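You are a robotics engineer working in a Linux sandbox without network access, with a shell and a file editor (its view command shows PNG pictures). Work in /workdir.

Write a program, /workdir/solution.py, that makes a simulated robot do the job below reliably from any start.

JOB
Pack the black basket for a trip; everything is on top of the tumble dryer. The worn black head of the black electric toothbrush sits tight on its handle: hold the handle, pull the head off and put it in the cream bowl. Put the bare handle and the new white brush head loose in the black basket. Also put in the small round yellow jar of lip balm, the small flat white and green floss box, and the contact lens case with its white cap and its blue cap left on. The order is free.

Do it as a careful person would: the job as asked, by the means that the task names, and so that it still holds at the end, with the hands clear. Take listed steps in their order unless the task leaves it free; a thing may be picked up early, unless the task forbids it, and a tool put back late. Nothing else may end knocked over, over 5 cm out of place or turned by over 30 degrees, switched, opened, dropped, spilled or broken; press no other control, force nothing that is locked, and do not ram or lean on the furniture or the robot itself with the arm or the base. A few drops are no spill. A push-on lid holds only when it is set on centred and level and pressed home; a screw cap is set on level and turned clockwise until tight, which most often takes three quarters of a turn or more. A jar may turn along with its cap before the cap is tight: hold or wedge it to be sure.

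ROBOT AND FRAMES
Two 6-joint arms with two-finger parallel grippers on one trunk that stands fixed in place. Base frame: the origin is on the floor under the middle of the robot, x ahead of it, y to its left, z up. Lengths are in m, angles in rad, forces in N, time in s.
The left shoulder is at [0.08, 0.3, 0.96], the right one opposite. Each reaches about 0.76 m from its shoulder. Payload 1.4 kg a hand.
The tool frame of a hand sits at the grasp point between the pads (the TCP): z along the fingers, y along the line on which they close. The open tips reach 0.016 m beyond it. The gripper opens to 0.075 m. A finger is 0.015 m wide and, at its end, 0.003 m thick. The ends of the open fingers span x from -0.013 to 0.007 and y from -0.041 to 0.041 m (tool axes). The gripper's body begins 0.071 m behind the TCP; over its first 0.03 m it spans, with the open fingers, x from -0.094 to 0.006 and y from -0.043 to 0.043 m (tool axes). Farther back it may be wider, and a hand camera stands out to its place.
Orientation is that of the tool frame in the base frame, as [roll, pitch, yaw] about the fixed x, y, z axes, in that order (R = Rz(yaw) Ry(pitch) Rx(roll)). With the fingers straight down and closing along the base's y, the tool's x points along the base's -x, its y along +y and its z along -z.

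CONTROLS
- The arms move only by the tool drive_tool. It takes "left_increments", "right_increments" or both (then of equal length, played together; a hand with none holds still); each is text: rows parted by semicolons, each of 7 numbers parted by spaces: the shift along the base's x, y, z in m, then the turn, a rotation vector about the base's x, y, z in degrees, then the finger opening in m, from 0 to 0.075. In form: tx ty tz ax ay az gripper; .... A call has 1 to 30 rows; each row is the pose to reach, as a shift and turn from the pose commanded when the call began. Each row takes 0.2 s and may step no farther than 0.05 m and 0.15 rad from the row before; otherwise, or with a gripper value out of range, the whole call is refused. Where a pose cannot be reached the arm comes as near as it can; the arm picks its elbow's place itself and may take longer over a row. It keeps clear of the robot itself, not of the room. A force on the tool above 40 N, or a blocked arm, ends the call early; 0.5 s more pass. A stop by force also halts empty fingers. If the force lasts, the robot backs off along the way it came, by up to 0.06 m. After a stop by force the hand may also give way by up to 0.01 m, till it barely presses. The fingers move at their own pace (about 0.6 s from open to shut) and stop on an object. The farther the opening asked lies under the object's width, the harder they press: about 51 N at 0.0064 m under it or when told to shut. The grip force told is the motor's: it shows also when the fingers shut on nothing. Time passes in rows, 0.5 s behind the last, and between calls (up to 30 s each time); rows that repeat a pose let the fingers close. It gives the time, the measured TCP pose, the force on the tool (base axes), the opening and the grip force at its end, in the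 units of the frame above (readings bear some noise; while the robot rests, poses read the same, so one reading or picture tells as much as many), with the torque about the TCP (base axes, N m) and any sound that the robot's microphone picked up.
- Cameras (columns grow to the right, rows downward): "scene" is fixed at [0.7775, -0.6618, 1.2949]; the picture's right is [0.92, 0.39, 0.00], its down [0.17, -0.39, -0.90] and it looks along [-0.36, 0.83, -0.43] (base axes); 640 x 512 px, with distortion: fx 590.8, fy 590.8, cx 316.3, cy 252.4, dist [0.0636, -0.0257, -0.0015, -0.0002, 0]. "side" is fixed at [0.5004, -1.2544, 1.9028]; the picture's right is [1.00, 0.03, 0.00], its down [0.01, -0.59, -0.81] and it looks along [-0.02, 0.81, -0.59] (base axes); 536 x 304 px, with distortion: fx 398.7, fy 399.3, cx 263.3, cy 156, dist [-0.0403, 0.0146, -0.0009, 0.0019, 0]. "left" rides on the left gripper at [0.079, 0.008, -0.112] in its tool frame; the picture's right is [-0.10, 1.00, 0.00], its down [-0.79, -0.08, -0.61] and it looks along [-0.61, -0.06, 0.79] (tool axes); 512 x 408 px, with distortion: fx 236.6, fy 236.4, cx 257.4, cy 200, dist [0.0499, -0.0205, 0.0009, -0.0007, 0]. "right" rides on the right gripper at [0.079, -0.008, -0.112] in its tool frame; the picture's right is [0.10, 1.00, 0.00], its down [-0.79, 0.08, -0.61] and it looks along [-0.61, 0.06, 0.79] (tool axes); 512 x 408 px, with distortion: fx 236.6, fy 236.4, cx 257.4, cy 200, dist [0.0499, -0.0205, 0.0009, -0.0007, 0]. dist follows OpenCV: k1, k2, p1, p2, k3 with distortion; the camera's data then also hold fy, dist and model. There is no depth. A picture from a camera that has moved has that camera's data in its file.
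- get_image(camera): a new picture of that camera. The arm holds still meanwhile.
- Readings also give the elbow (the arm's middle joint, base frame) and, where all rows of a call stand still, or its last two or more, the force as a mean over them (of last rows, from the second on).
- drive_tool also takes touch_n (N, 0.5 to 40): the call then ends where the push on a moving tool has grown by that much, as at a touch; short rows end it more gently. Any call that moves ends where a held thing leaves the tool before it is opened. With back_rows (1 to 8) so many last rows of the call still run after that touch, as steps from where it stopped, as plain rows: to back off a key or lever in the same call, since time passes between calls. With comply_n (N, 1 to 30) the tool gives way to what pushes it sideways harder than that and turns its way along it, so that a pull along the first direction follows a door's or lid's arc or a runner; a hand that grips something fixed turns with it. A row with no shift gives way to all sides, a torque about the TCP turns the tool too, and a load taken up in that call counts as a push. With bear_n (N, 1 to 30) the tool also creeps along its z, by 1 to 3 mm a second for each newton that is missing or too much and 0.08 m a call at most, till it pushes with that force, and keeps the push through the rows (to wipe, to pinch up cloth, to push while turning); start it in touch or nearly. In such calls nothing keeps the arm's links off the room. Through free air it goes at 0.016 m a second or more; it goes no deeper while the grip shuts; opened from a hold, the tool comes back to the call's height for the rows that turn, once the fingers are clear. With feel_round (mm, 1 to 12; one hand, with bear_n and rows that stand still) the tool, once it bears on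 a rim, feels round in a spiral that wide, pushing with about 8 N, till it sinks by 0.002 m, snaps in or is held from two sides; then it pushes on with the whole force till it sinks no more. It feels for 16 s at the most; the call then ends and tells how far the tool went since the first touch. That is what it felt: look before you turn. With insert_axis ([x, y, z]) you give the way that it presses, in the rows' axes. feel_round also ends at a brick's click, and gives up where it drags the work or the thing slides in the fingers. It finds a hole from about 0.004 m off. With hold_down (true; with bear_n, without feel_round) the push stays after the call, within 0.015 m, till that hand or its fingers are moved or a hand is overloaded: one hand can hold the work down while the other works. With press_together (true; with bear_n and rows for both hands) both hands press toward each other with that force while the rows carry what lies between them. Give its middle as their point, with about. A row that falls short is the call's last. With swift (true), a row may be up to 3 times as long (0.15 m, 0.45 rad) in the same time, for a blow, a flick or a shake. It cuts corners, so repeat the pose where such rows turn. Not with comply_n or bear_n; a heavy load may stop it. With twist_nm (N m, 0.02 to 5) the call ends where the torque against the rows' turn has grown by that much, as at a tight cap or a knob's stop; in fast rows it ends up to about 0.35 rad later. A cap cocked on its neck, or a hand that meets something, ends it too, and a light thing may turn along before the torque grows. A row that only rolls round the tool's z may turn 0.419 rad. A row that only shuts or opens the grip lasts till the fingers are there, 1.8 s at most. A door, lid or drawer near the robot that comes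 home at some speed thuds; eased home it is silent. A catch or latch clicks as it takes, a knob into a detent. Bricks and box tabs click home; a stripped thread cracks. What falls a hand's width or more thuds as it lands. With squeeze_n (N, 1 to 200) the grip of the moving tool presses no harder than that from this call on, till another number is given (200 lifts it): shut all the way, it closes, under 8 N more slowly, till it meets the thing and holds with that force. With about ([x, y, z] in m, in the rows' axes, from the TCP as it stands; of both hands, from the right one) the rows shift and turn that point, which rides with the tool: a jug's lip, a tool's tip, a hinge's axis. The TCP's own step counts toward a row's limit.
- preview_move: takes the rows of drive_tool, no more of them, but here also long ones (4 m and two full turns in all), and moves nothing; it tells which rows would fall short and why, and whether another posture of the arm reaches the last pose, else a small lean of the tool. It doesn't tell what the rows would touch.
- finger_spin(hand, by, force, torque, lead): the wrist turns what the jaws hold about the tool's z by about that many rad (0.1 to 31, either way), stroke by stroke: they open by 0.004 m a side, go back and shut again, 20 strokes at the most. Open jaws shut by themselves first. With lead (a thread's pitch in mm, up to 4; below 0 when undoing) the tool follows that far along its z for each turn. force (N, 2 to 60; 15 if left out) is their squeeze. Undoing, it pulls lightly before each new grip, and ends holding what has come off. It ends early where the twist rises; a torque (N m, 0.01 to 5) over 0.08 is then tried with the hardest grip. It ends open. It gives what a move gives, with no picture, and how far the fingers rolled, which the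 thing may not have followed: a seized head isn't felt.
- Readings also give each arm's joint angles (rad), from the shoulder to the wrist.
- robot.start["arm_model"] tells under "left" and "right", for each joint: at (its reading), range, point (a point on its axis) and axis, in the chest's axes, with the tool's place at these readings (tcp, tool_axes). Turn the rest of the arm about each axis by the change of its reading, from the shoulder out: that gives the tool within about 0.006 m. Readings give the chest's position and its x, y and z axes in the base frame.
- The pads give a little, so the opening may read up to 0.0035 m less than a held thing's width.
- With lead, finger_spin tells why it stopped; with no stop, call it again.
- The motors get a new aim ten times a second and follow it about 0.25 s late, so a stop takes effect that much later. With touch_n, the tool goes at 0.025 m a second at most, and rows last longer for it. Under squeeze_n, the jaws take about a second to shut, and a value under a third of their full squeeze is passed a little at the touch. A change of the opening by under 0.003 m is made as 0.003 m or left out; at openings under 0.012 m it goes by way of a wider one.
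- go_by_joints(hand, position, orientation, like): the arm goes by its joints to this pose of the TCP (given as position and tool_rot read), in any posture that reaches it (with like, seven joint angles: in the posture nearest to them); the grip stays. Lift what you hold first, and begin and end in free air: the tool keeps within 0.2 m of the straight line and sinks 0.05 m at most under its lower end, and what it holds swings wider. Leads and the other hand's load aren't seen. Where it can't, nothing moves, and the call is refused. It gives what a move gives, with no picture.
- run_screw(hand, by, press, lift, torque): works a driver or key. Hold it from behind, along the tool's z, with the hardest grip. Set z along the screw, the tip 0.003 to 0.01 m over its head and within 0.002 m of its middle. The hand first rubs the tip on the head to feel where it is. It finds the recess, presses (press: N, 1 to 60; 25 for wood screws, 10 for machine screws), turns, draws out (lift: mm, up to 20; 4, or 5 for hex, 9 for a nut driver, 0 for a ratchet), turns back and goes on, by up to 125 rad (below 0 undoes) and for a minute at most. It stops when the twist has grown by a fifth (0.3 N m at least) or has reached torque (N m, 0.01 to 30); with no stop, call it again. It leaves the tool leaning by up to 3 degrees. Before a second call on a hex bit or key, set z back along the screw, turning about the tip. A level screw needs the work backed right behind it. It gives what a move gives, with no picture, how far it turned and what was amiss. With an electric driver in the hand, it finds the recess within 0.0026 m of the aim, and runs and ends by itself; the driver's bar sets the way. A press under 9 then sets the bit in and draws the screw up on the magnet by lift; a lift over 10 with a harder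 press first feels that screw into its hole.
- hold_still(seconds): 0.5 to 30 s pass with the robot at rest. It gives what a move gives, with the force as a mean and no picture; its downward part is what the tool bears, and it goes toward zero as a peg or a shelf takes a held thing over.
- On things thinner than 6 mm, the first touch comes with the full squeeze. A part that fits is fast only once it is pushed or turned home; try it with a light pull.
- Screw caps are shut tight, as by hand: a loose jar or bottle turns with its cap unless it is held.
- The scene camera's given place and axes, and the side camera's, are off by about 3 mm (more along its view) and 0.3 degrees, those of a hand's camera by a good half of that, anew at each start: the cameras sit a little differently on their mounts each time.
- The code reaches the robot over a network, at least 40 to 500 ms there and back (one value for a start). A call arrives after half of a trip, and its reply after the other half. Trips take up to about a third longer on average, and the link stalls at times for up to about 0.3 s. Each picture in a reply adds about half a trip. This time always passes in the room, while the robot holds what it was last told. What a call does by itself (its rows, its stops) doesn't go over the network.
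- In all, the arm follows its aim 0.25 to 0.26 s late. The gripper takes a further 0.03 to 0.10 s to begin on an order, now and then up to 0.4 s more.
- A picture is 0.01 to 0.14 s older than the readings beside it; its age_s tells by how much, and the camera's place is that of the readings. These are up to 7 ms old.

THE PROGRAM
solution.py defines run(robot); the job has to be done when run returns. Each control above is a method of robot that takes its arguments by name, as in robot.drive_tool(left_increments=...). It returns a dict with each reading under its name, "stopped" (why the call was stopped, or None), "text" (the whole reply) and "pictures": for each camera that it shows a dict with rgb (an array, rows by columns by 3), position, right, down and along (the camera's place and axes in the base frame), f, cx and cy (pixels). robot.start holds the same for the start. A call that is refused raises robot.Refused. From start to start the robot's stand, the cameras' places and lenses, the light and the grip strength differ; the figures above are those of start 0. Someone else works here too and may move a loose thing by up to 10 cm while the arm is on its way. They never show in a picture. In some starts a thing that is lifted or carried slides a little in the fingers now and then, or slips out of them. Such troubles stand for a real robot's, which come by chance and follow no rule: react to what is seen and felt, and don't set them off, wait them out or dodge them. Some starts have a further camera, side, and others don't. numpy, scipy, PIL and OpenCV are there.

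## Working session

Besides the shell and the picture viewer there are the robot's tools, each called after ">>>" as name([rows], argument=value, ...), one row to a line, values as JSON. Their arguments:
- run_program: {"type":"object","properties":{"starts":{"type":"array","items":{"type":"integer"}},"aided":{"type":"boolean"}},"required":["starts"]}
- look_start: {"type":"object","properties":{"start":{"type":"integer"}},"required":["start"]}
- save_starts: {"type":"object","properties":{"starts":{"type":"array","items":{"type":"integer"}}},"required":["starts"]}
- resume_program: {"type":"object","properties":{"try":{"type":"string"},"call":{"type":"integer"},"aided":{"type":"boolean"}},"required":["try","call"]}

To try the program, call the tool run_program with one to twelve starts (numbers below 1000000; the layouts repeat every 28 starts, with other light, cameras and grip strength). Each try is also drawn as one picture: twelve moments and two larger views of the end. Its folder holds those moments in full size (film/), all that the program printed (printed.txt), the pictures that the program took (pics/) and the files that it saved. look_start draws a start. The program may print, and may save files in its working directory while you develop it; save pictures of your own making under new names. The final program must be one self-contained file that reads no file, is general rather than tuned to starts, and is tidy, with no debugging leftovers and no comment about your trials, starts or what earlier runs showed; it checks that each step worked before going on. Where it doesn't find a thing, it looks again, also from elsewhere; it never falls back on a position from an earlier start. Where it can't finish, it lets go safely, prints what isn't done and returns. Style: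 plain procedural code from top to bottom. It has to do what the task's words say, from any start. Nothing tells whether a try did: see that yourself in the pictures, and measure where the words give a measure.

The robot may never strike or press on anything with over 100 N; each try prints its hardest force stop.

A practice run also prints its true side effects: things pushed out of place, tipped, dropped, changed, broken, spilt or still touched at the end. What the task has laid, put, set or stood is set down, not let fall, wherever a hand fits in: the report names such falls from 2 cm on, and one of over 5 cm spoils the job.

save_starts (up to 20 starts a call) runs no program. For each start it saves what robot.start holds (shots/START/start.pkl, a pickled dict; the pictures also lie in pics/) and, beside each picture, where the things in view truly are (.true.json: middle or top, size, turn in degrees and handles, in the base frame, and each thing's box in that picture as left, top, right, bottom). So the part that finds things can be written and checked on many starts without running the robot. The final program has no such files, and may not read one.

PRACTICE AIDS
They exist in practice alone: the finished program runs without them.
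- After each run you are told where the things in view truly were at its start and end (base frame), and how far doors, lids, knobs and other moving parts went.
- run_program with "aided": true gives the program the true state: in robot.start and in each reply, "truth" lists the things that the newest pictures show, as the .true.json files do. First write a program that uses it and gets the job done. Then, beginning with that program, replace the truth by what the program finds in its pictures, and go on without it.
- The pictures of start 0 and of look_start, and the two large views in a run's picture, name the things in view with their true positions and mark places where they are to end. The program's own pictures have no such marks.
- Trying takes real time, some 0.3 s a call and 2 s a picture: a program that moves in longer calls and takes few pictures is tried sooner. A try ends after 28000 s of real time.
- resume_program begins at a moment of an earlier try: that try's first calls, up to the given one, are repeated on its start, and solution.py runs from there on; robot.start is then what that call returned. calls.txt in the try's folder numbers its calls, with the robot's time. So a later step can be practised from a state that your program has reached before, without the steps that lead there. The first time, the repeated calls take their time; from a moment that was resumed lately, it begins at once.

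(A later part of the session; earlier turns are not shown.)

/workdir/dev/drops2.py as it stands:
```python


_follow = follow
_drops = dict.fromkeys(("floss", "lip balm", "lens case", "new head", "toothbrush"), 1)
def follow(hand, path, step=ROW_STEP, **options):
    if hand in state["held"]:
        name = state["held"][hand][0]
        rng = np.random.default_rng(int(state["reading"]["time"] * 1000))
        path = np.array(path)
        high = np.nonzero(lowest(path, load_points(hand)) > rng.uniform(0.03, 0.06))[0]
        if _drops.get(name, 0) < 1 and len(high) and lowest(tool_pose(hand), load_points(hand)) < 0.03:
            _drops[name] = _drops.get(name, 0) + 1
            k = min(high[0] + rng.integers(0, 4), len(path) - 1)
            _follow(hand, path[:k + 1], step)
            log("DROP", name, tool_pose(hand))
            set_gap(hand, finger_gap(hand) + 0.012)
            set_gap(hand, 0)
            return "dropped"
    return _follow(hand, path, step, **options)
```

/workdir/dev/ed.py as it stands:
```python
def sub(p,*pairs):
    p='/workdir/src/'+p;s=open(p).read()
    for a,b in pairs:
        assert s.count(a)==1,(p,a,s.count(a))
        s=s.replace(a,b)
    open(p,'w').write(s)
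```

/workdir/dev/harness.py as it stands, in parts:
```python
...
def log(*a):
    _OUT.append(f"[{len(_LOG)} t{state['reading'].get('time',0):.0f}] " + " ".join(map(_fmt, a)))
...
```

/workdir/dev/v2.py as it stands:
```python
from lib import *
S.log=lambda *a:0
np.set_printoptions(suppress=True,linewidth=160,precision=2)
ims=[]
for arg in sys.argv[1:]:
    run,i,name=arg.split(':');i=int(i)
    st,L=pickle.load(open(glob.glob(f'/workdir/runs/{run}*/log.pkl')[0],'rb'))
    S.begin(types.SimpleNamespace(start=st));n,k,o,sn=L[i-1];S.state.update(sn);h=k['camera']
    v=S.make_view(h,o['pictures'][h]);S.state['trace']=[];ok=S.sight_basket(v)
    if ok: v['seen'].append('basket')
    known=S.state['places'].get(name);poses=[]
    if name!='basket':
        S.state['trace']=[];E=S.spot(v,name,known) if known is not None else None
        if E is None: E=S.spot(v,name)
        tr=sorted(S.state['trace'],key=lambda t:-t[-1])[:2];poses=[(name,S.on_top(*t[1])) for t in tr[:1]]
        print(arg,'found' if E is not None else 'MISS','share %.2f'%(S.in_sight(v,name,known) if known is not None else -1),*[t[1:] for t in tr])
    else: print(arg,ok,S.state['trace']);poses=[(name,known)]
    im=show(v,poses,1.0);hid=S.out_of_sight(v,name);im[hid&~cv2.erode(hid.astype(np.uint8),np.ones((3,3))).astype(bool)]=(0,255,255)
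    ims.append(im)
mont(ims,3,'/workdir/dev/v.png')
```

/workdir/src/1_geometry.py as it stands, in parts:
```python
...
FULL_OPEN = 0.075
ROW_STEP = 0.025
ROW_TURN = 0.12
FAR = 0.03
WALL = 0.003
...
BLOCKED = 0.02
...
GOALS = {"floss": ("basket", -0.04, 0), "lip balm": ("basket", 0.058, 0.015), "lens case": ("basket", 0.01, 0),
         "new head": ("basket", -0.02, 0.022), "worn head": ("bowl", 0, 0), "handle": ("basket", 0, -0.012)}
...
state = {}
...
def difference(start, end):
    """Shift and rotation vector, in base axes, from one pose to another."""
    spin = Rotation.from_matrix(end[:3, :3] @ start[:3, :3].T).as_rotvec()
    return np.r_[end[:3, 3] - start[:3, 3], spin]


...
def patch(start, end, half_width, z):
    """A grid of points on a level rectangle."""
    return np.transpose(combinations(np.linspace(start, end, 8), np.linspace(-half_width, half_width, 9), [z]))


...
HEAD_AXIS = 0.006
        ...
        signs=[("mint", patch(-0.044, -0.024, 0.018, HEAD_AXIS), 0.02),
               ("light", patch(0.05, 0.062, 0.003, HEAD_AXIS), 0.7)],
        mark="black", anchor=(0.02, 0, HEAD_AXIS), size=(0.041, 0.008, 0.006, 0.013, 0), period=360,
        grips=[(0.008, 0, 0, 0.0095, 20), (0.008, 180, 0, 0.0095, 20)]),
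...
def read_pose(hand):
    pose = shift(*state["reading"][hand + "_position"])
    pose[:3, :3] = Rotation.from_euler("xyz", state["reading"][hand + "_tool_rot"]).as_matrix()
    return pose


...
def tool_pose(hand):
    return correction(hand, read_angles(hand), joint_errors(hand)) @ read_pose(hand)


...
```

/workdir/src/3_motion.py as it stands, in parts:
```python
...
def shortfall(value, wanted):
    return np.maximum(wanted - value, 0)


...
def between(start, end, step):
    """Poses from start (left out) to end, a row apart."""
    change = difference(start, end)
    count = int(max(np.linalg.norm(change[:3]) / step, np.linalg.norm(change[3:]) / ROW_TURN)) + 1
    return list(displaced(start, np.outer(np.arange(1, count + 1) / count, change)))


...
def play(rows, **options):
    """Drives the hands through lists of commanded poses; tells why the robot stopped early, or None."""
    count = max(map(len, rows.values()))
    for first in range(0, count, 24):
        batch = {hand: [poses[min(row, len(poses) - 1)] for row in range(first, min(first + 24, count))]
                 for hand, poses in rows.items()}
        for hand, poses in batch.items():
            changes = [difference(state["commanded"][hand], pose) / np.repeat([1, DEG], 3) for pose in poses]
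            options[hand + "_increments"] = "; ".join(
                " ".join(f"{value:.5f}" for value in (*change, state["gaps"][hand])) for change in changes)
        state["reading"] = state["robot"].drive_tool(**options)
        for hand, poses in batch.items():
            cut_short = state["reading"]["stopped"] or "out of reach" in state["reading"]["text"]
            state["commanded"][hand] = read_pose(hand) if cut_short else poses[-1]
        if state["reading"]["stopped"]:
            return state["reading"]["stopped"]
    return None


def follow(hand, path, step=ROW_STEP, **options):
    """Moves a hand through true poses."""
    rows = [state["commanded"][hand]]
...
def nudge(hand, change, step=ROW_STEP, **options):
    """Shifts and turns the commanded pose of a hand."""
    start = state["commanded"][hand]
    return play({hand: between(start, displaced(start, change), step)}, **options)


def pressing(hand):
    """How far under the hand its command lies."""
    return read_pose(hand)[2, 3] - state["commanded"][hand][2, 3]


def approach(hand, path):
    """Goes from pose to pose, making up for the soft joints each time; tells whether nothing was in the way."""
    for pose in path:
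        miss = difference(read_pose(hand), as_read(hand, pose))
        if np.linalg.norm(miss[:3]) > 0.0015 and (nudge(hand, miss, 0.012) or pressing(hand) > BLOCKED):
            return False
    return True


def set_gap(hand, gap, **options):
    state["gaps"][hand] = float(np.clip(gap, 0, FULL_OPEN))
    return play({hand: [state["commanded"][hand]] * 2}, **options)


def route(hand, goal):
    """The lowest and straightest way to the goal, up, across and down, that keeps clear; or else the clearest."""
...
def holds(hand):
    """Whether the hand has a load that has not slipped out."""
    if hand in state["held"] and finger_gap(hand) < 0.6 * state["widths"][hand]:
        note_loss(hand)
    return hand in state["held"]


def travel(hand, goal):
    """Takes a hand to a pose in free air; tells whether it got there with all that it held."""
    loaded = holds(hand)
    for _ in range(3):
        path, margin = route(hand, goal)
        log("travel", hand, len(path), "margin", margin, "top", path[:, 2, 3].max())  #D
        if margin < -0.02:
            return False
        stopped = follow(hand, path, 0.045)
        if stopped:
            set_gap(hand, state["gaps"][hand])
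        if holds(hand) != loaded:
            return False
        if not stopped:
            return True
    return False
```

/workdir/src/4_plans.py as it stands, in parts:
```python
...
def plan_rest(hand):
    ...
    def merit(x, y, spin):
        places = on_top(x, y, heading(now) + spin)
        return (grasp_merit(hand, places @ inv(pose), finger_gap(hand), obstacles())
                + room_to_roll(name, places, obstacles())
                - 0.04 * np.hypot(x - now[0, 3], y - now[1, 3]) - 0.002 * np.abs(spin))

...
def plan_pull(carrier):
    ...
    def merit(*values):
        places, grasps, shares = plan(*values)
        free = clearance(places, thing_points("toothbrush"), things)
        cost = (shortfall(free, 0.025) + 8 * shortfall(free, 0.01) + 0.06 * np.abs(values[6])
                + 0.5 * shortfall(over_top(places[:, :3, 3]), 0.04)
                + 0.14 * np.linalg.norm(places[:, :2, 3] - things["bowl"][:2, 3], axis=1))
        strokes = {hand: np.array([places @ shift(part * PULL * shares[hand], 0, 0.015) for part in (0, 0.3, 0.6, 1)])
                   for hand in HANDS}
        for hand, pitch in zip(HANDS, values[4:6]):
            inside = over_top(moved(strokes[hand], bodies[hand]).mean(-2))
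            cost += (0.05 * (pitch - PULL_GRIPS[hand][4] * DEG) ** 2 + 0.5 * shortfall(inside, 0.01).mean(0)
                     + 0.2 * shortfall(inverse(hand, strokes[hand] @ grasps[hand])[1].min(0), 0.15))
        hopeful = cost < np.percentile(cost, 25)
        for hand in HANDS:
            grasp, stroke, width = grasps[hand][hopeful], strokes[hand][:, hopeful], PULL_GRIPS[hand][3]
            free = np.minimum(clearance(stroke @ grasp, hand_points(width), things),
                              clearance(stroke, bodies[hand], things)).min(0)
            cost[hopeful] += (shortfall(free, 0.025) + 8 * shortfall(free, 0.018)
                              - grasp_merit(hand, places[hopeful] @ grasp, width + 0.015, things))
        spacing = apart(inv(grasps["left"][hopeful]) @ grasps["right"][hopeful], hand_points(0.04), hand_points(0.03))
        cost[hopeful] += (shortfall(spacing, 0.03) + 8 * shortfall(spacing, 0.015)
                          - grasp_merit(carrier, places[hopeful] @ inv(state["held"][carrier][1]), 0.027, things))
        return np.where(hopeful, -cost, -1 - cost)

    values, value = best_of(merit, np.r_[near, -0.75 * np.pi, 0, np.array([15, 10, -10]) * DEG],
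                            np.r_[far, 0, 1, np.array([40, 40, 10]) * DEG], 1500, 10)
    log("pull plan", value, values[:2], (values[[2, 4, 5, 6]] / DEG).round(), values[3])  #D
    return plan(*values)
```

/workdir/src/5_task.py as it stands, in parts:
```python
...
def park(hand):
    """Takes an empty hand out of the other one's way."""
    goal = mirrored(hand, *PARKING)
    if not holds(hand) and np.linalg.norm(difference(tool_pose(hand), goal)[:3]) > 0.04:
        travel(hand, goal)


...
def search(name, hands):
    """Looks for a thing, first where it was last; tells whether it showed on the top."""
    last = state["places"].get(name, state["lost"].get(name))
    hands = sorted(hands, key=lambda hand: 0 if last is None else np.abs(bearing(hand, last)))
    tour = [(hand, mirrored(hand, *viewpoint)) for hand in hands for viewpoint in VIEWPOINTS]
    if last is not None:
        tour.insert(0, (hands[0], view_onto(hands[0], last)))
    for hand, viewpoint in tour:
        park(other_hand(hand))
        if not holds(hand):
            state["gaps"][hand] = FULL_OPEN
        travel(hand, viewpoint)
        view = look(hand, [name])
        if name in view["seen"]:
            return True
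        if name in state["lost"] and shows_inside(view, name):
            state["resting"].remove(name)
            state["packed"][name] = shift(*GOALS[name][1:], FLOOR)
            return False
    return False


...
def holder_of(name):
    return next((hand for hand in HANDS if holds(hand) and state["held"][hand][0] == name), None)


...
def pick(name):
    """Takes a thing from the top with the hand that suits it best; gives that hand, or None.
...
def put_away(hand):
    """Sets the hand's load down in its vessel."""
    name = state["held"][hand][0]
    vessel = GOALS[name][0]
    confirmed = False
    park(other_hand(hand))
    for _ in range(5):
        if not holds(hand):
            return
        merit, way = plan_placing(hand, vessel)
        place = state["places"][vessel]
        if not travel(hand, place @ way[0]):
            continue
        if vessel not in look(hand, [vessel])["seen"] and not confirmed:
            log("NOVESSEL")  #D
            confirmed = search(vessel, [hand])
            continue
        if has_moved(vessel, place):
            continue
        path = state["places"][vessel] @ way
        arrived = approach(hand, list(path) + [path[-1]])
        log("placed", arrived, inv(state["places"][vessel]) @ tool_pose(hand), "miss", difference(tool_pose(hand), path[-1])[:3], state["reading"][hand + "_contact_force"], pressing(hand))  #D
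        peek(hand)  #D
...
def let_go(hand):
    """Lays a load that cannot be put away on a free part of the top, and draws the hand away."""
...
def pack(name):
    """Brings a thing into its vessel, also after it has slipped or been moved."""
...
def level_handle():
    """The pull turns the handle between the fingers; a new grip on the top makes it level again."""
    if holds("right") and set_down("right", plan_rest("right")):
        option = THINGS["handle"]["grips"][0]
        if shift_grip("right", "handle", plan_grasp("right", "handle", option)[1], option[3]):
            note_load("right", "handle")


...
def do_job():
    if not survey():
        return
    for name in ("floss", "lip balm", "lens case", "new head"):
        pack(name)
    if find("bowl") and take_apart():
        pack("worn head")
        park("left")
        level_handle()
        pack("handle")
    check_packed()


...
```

View /workdir/dev/v.png

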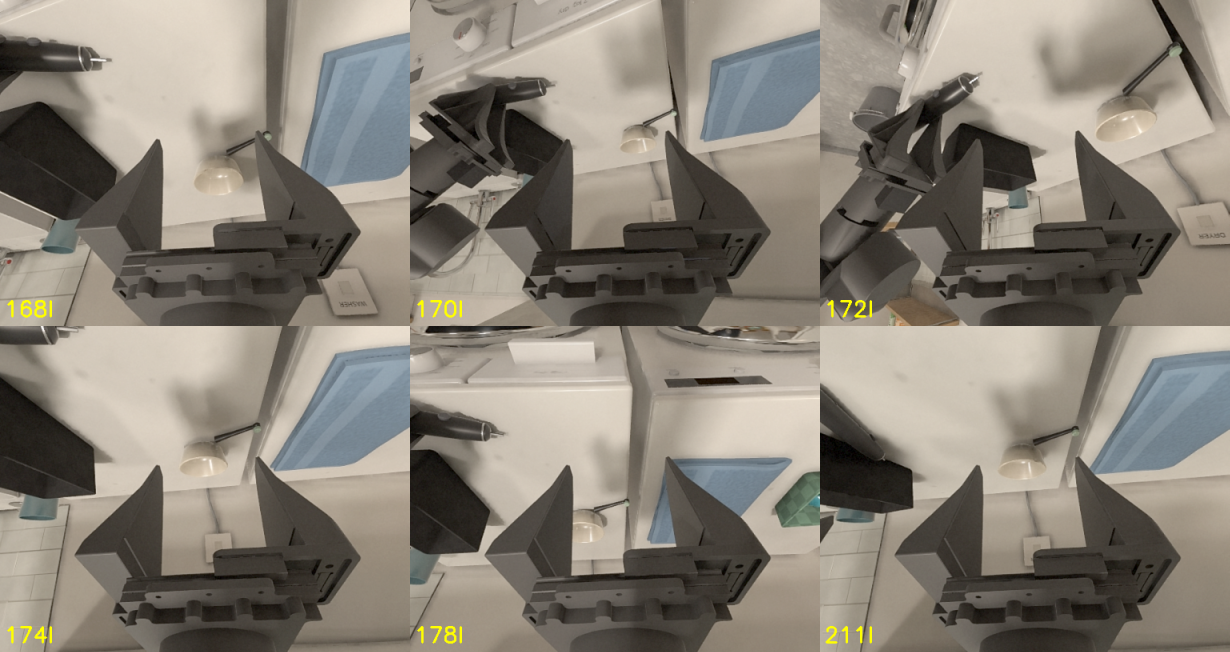

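```bash
cd /workdir/dev; python v2.py "019_start31:170:worn head" "019_start31:172:worn head" "019_start31:174:worn head" "019_start31:178:worn head" "019_start31:180:worn head" "019_start31:211:new head" | cut -c1-330; cat t7.py
```

```text
019_start31:170:worn head MISS share -1.00 (array([0.48, 0.45, 1.54]), array([0.58]), array([1.]), array([-0.02,  0.3 ,  0.  ]), np.float64(0.7162711926246599)) (array([0.5 , 0.32, 3.24]), array([0.58]), array([1.]), array([-0.02,  0.29,  0.  ]), np.float64(0.7137007197184909))
019_start31:172:worn head MISS share -1.00 (array([0.6 , 0.28, 5.12]), array([0.77]), array([1.]), array([ 0.14, -0.18,  0.  ]), np.float64(0.7513395713870985)) (array([0.6 , 0.28, 2.  ]), array([0.7]), array([1.]), array([-0.02, -0.01,  0.  ]), np.float64(0.683967026695609))
019_start31:174:worn head MISS share -1.00 (array([0.59, 0.39, 3.11]), array([0.87]), array([1.]), array([-0.02,  0.3 ,  0.  ]), np.float64(1.0084210588155609)) (array([0.6 , 0.29, 1.95]), array([0.79]), array([1.]), array([-0.02,  0.26,  0.  ]), np.float64(0.9101152728896501))
019_start31:178:worn head MISS share -1.00 (array([0.35, 0.4 , 4.75]), array([0.83]), array([1.]), array([-0.02,  0.3 ,  0.  ]), np.float64(0.9653968315808072)) (array([0.59, 0.31, 1.99]), array([0.64]), array([1.]), array([-0.02,  0.3 ,  0.  ]), np.float64(0.7763636425476182))
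019_start31:180:worn head MISS share -1.00 (array([0.6 , 0.29, 1.92]), array([0.69]), array([1.]), array([-0.02,  0.3 ,  0.  ]), np.float64(0.8267469941357891)) (array([0.61, 0.28, 1.84]), array([0.64]), array([1.]), array([-0.02,  0.28,  0.  ]), np.float64(0.7685511425476182))
019_start31:211:new head found share -1.00 (array([ 0.63,  0.31, -0.03]), array([0.76]), array([1.]), array([0.31, 0.2 , 0.  ]), np.float64(1.014847458118484)) (array([0.63, 0.31, 6.16]), array([0.68]), array([1.]), array([0.32, 0.2 , 0.  ]), np.float64(0.9411288892680948))
"""false positives of a global search for things that are not on the top"""
from data import *
import collections
names=sys.argv[1].split(',');cnt=collections.Counter();bad=[]
for tag,v,P,ok in frames(sys.argv[2:]):
    v['seen']=['basket'];keep=dict(S.state['places'])
    if 'toothbrush' in P or 'toothbrush' in S.state['places']: continue
    for n in names:
        if n in P or n in S.state['resting'] and n in S.state['places'] and n not in ('handle','worn head') and n not in S.state['packed']: continue
        S.state['trace']=[];E=S.spot(v,n);cnt[n]+=1
        if E is not None:
            tr=min(S.state['trace'],key=lambda t:np.abs(S.on_top(*t[1])-E).max())
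            print(tag,n,E[:2,3].round(3),*[np.round(x,2) for x in tr[2:]]);bad.append((tag,v,n,E))
print(cnt)
ims=[]
for tag,v,n,E in bad[:24]:
    im=crop(v,n,E,draw=E);cv2.putText(im,tag+n[:4],(2,12),0,.4,(0,0,255),1);ims.append(im)
if ims: mont(ims,8,'/workdir/dev/v.png')
```

```bash
cd /workdir/dev; python - <<'E'
from ed import sub
sub('1_geometry.py',
('''               ("light", patch(0.05, 0.062, 0.003, HEAD_AXIS), 0.7)],
        mark="black", anchor=(0.02, 0, HEAD_AXIS), size''','''               ("light", patch(0.05, 0.062, 0.003, HEAD_AXIS), 0.3)],
        mark="mint", anchor=(-0.034, 0, HEAD_AXIS), size'''))
sub('3_motion.py',
('''        batch = {hand: [poses[min(row, len(poses) - 1)] for row in range(first, min(first + 24, count))]
                 for hand, poses in rows.items()}
        for hand, poses in batch.items():
''','''        batch = {hand: [poses[min(row, len(poses) - 1)] for row in range(first, min(first + 24, count))]
                 for hand, poses in rows.items()}
        for hand, poses in batch.items():
            poses[:1] = between(state["commanded"][hand], poses[0], LONG_STEP)
'''),
('''        state["reading"] = state["robot"].drive_tool(**options)
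        for hand, poses in batch.items():
            cut_short = state["reading"]["stopped"] or "out of reach" in state["reading"]["text"]
            state["commanded"][hand] = read_pose(hand) if cut_short else poses[-1]
        if state["reading"]["stopped"]:
            return state["reading"]["stopped"]
    return None
''','''        state["reading"] = state["robot"].drive_tool(**options)
        stopped = bool(state["reading"]["stopped"])
        cut_short = stopped or "out of reach" in state["reading"]["text"]
        for hand, poses in batch.items():
            state["commanded"][hand] = read_pose(hand) if cut_short else poses[-1]
            miss = difference(state["commanded"][hand], poses[-1])
            stopped = stopped or np.linalg.norm(miss[:3]) > 0.025 or np.linalg.norm(miss[3:]) > 0.25
        if stopped:
            return False
    return True
'''),
('''poses; tells why the robot stopped early, or None."""''','''poses; tells whether they got to the end."""'''),
('''        if np.linalg.norm(miss[:3]) > 0.0015 and (nudge(hand, miss, 0.012) or pressing(hand) > BLOCKED):
''','''        if np.linalg.norm(miss[:3]) > 0.0015 and not (nudge(hand, miss, 0.012) and pressing(hand) < BLOCKED):
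'''))
s=open('/workdir/src/3_motion.py').read()
a=s.index('def travel(');s=s[:a]+'''def travel(hand, goal):
    """Takes a hand to a pose in free air; tells whether it got there with all that it held.

    A hand that is held up on its way goes back to where it started.
    """
    loaded, start = holds(hand), tool_pose(hand)
    path, margin = route(hand, goal)
    log("travel", hand, len(path), "margin", margin, "top", path[:, 2, 3].max())  #D
    if margin < -0.02:
        return False
    arrived = follow(hand, path, LONG_STEP)
    if not arrived:
        set_gap(hand, state["gaps"][hand])
    if holds(hand) != loaded:
        return False
    if not arrived:
        reached = np.linalg.norm(path[:, :3, 3] - tool_pose(hand)[:3, 3], axis=1).argmin()
        follow(hand, [*path[:reached][::-1], start])
    return arrived


'''
open('/workdir/src/3_motion.py','w').write(s)
sub('1_geometry.py',('ROW_STEP = 0.025\n','ROW_STEP = 0.025\nLONG_STEP = 0.045\n'))
sub('4_plans.py',
('+ 0.14 * np.linalg.norm(places[:, :2, 3] - things["bowl"][:2, 3], axis=1))','+ 0.5 * shortfall(0.3, np.linalg.norm(places[:, :2, 3] - things["bowl"][:2, 3], axis=1)))'),
('np.r_[near, -0.75 * np.pi, 0,','np.r_[near - 0.01, -0.75 * np.pi, 0,'),
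('- 0.04 * np.hypot(x - now[0, 3]','- 0.15 * np.hypot(x - now[0, 3]'))
sub('5_task.py',
('''        pack("worn head")
        park("left")
        level_handle()
        pack("handle")
''','''        put_away("left")
        let_go("left")
        park("left")
        level_handle()
        pack("handle")
        pack("worn head")
'''),
('''    name = state["held"][hand][0]
    vessel = GOALS[name][0]
    confirmed = False
''','''    if not holds(hand):
        return
    name = state["held"][hand][0]
    vessel = GOALS[name][0]
    confirmed = False
'''),
('''    for _ in range(5):
        hand = holder_of(name) or pick(name)
        if hand is None:
            return
        put_away(hand)
        let_go(hand)
        if name in state["packed"]:
            return
''','''    for _ in range(5):
        hand = None if name in state["packed"] else holder_of(name) or pick(name)
        if hand is None:
            return
        put_away(hand)
        let_go(hand)
'''))
for f in ('drops.py','drops2.py'):
    s=open(f).read().replace('return "dropped"','return False');open(f,'w').write(s)
E
grep -n "play(\|nudge(\|follow(\|set_gap(" ../src/*.py | grep -E "if |return |= " | cut -c1-150
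python v2.py "019_start31:170:worn head" "019_start31:172:worn head" "019_start31:174:worn head" "019_start31:178:worn head" "019_start31:180:worn head" | cut -c1-170; python t8.py 014_start21 014_start19 014_start20 012_start16 | grep -v "s$"
```

```text
../src/3_motion.py:190:    return play({hand: rows[1:]}, **options)
../src/3_motion.py:196:    return play({hand: between(start, displaced(start, change), step)}, **options)
../src/3_motion.py:208:        if np.linalg.norm(miss[:3]) > 0.0015 and not (nudge(hand, miss, 0.012) and pressing(hand) < BLOCKED):
../src/3_motion.py:215:    return play({hand: [state["commanded"][hand]] * 2}, **options)
../src/3_motion.py:274:    arrived = follow(hand, path, LONG_STEP)
../src/5_task.py:123:        set_gap(hand, 0, squeeze_n=200 if name in ("toothbrush", "handle") else 20)
019_start31:170:worn head MISS share -1.00
019_start31:172:worn head found share -1.00 (array([0.6 , 0.28, 5.12]), array([0.75]), array([1.]), array([0.17, 0.16, 0.  ]), np.float64(0.9089370803055117)) (array([0.5
019_start31:174:worn head MISS share -1.00 (array([0.6 , 0.29, 5.1 ]), array([0.95]), array([1.]), array([ 0.19, -0.18,  0.  ]), np.float64(0.9550532074201674)) (array([0
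019_start31:178:worn head found share -1.00 (array([0.6 , 0.29, 5.15]), array([0.94]), array([1.]), array([0.2 , 0.32, 0.  ]), np.float64(1.1956295426334105)) (array([0.6
019_start31:180:worn head found share -1.00 (array([0.6 , 0.29, 5.1 ]), array([0.91]), array([1.]), array([ 0.23, -0.3 ,  0.  ]), np.float64(0.8788387483836692)) (array([
014_start21 [ 0.538 -0.01 ] [-0.139 -0.236  0.267  0.273]
pull plan -0.04 [0.425 0.149] [-112.   20.   40.   -5.] 0.021
    left rel [-0.07   0.267 -0.069  0.27 ] room [0.159 0.155 0.153 0.151] free [0.03 0.03 0.03 0.03]
    right rel [-0.113  0.159 -0.156  0.05 ] room [0.549 1.146 1.12  0.959] free [0.03  0.026 0.03  0.03 ]
    spacing [0.03] gm [-0.004] [-0.002] carrier [-0.]
pull plan -0.116 [ 0.404 -0.115] [-76.  37.  38.  -1.] 0.393
    left rel [-0.161  0.008 -0.172  0.053] room [1.077 1.03  0.979 0.931] free [0.026 0.03  0.03  0.03 ]
    right rel [-0.134 -0.105 -0.117 -0.176] room [0.47  0.357 0.293 0.215] free [0.03 0.03 0.03 0.03]
    spacing [0.052] gm [-0.012] [-0.] carrier [-0.002]
014_start19 [0.477 0.075] [-0.13  -0.22   0.25   0.285]
pull plan -0.081 [0.337 0.218] [-100.   15.   38.   -9.] 0.098
    left rel [-0.12   0.257 -0.118  0.268] room [0.189 0.163 0.15  0.137] free [0.03 0.03 0.03 0.03]
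    right rel [-0.14   0.143 -0.159  0.036] room [0.466 1.089 1.181 1.023] free [0.03 0.03 0.03 0.03]
    spacing [0.02] gm [-0.001] [-0.002] carrier [-0.008]
pull plan -0.11 [ 0.378 -0.043] [-59.  40.  35.   0.] 0.483
    left rel [-0.159 -0.019 -0.189  0.03 ] room [0.678 0.546 0.485 0.43 ] free [0.022 0.03  0.03  0.03 ]
    right rel [-0.1   -0.119 -0.068 -0.172] room [0.414 0.29  0.23  0.171] free [0.03 0.03 0.03 0.03]
    spacing [0.054] gm [-0.015] [-0.] carrier [-0.]
014_start20 [0.486 0.025] [-0.132 -0.221  0.266  0.292]
pull plan -0.055 [0.356 0.193] [-99.  24.  34.  -6.] 0.0
    left rel [-0.113  0.283 -0.113  0.283] room [0.185 0.185 0.185 0.185] free [0.03 0.03 0.03 0.03]
    right rel [-0.131  0.168 -0.149  0.049] room [0.364 1.018 1.118 1.036] free [0.03  0.017 0.023 0.03 ]
    spacing [0.024] gm [-0.004] [-0.] carrier [-0.]
pull plan -0.117 [ 0.372 -0.094] [-67.  38.  32.   1.] 0.422
    left rel [-0.16  -0.012 -0.18   0.035] room [0.909 0.785 0.727 0.673] free [0.023 0.03  0.03  0.03 ]
    right rel [-0.114 -0.119 -0.087 -0.182] room [0.434 0.287 0.216 0.146] free [0.03 0.03 0.03 0.03]
    spacing [0.044] gm [-0.014] [-0.] carrier [-0.]
012_start16 [0.478 0.079] [-0.116 -0.224  0.261  0.286]
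pull plan -0.148 [0.351 0.225] [-102.   15.   36.   -7.] 0.0
    left rel [-0.102  0.26  -0.102  0.26 ] room [0.082 0.082 0.082 0.082] free [0.03 0.03 0.03 0.03]
    right rel [-0.126  0.146 -0.152  0.029] room [0.227 0.922 1.195 1.065] free [0.03  0.023 0.03  0.03 ]
    spacing [0.014] gm [-0.011] [-0.004] carrier [-0.016]
pull plan -0.124 [ 0.377 -0.042] [-60.  40.  34.  -0.] 0.369
    left rel [-0.158 -0.02  -0.18   0.019] room [0.675 0.575 0.528 0.484] free [0.021 0.03  0.03  0.03 ]
    right rel [-0.101 -0.121 -0.063 -0.186] room [0.452 0.302 0.229 0.159] free [0.03 0.03 0.03 0.03]
    spacing [0.05] gm [-0.016] [-0.] carrier [-0.]
```

```bash
cd /workdir && ls . dev src runs | head -150 && wc -l src/*.py
```

```text
.:
dev
pics
runs
shots
solution.py
src
start0

dev:
D.pkl
D2.pkl
_all.py
build.py
calls.py
data.py
drops.py
drops2.py
ed.py
ev.sh
expA.py
fit.py
fitall.py
geo.py
harness.py
kin.py
lib.py
m0.png
m18.png
m27.png
m9.png
mont.py
only_brush.py
pics.py
shape.py
shape2.py
src_air_version
src_table_version
src_v4
t1.py
t10.py
t2.py
t3.py
t4.py
t5.py
t6.py
t7.py
t8.py
t9.py
tab.py
tr.py
v.png
v1.png
v1.py
v2.png
v2.py

runs:
003_start0
003_start2
004_start1
004_start3
004_start5
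004_start6
005_start1
006_start1
007_start1
008_start0
009_start1
009_start2
009_start3
009_start4
010_start7
010_start8
010_start9
011_start10
011_start11
011_start12
011_start9
012_start13
012_start14
012_start15
012_start16
012_start17
012_start18
013_start19
013_start21
014_start19
014_start20
014_start21
015_start22
015_start23
015_start24
016_start22
017_start22
018_start25
018_start26
018_start28
019_start29
019_start30
019_start31

src:
1_geometry.py
2_vision.py
3_motion.py
4_plans.py
5_task.py
  325 src/1_geometry.py
  355 src/2_vision.py
  284 src/3_motion.py
  238 src/4_plans.py
  428 src/5_task.py
 1630 total
```

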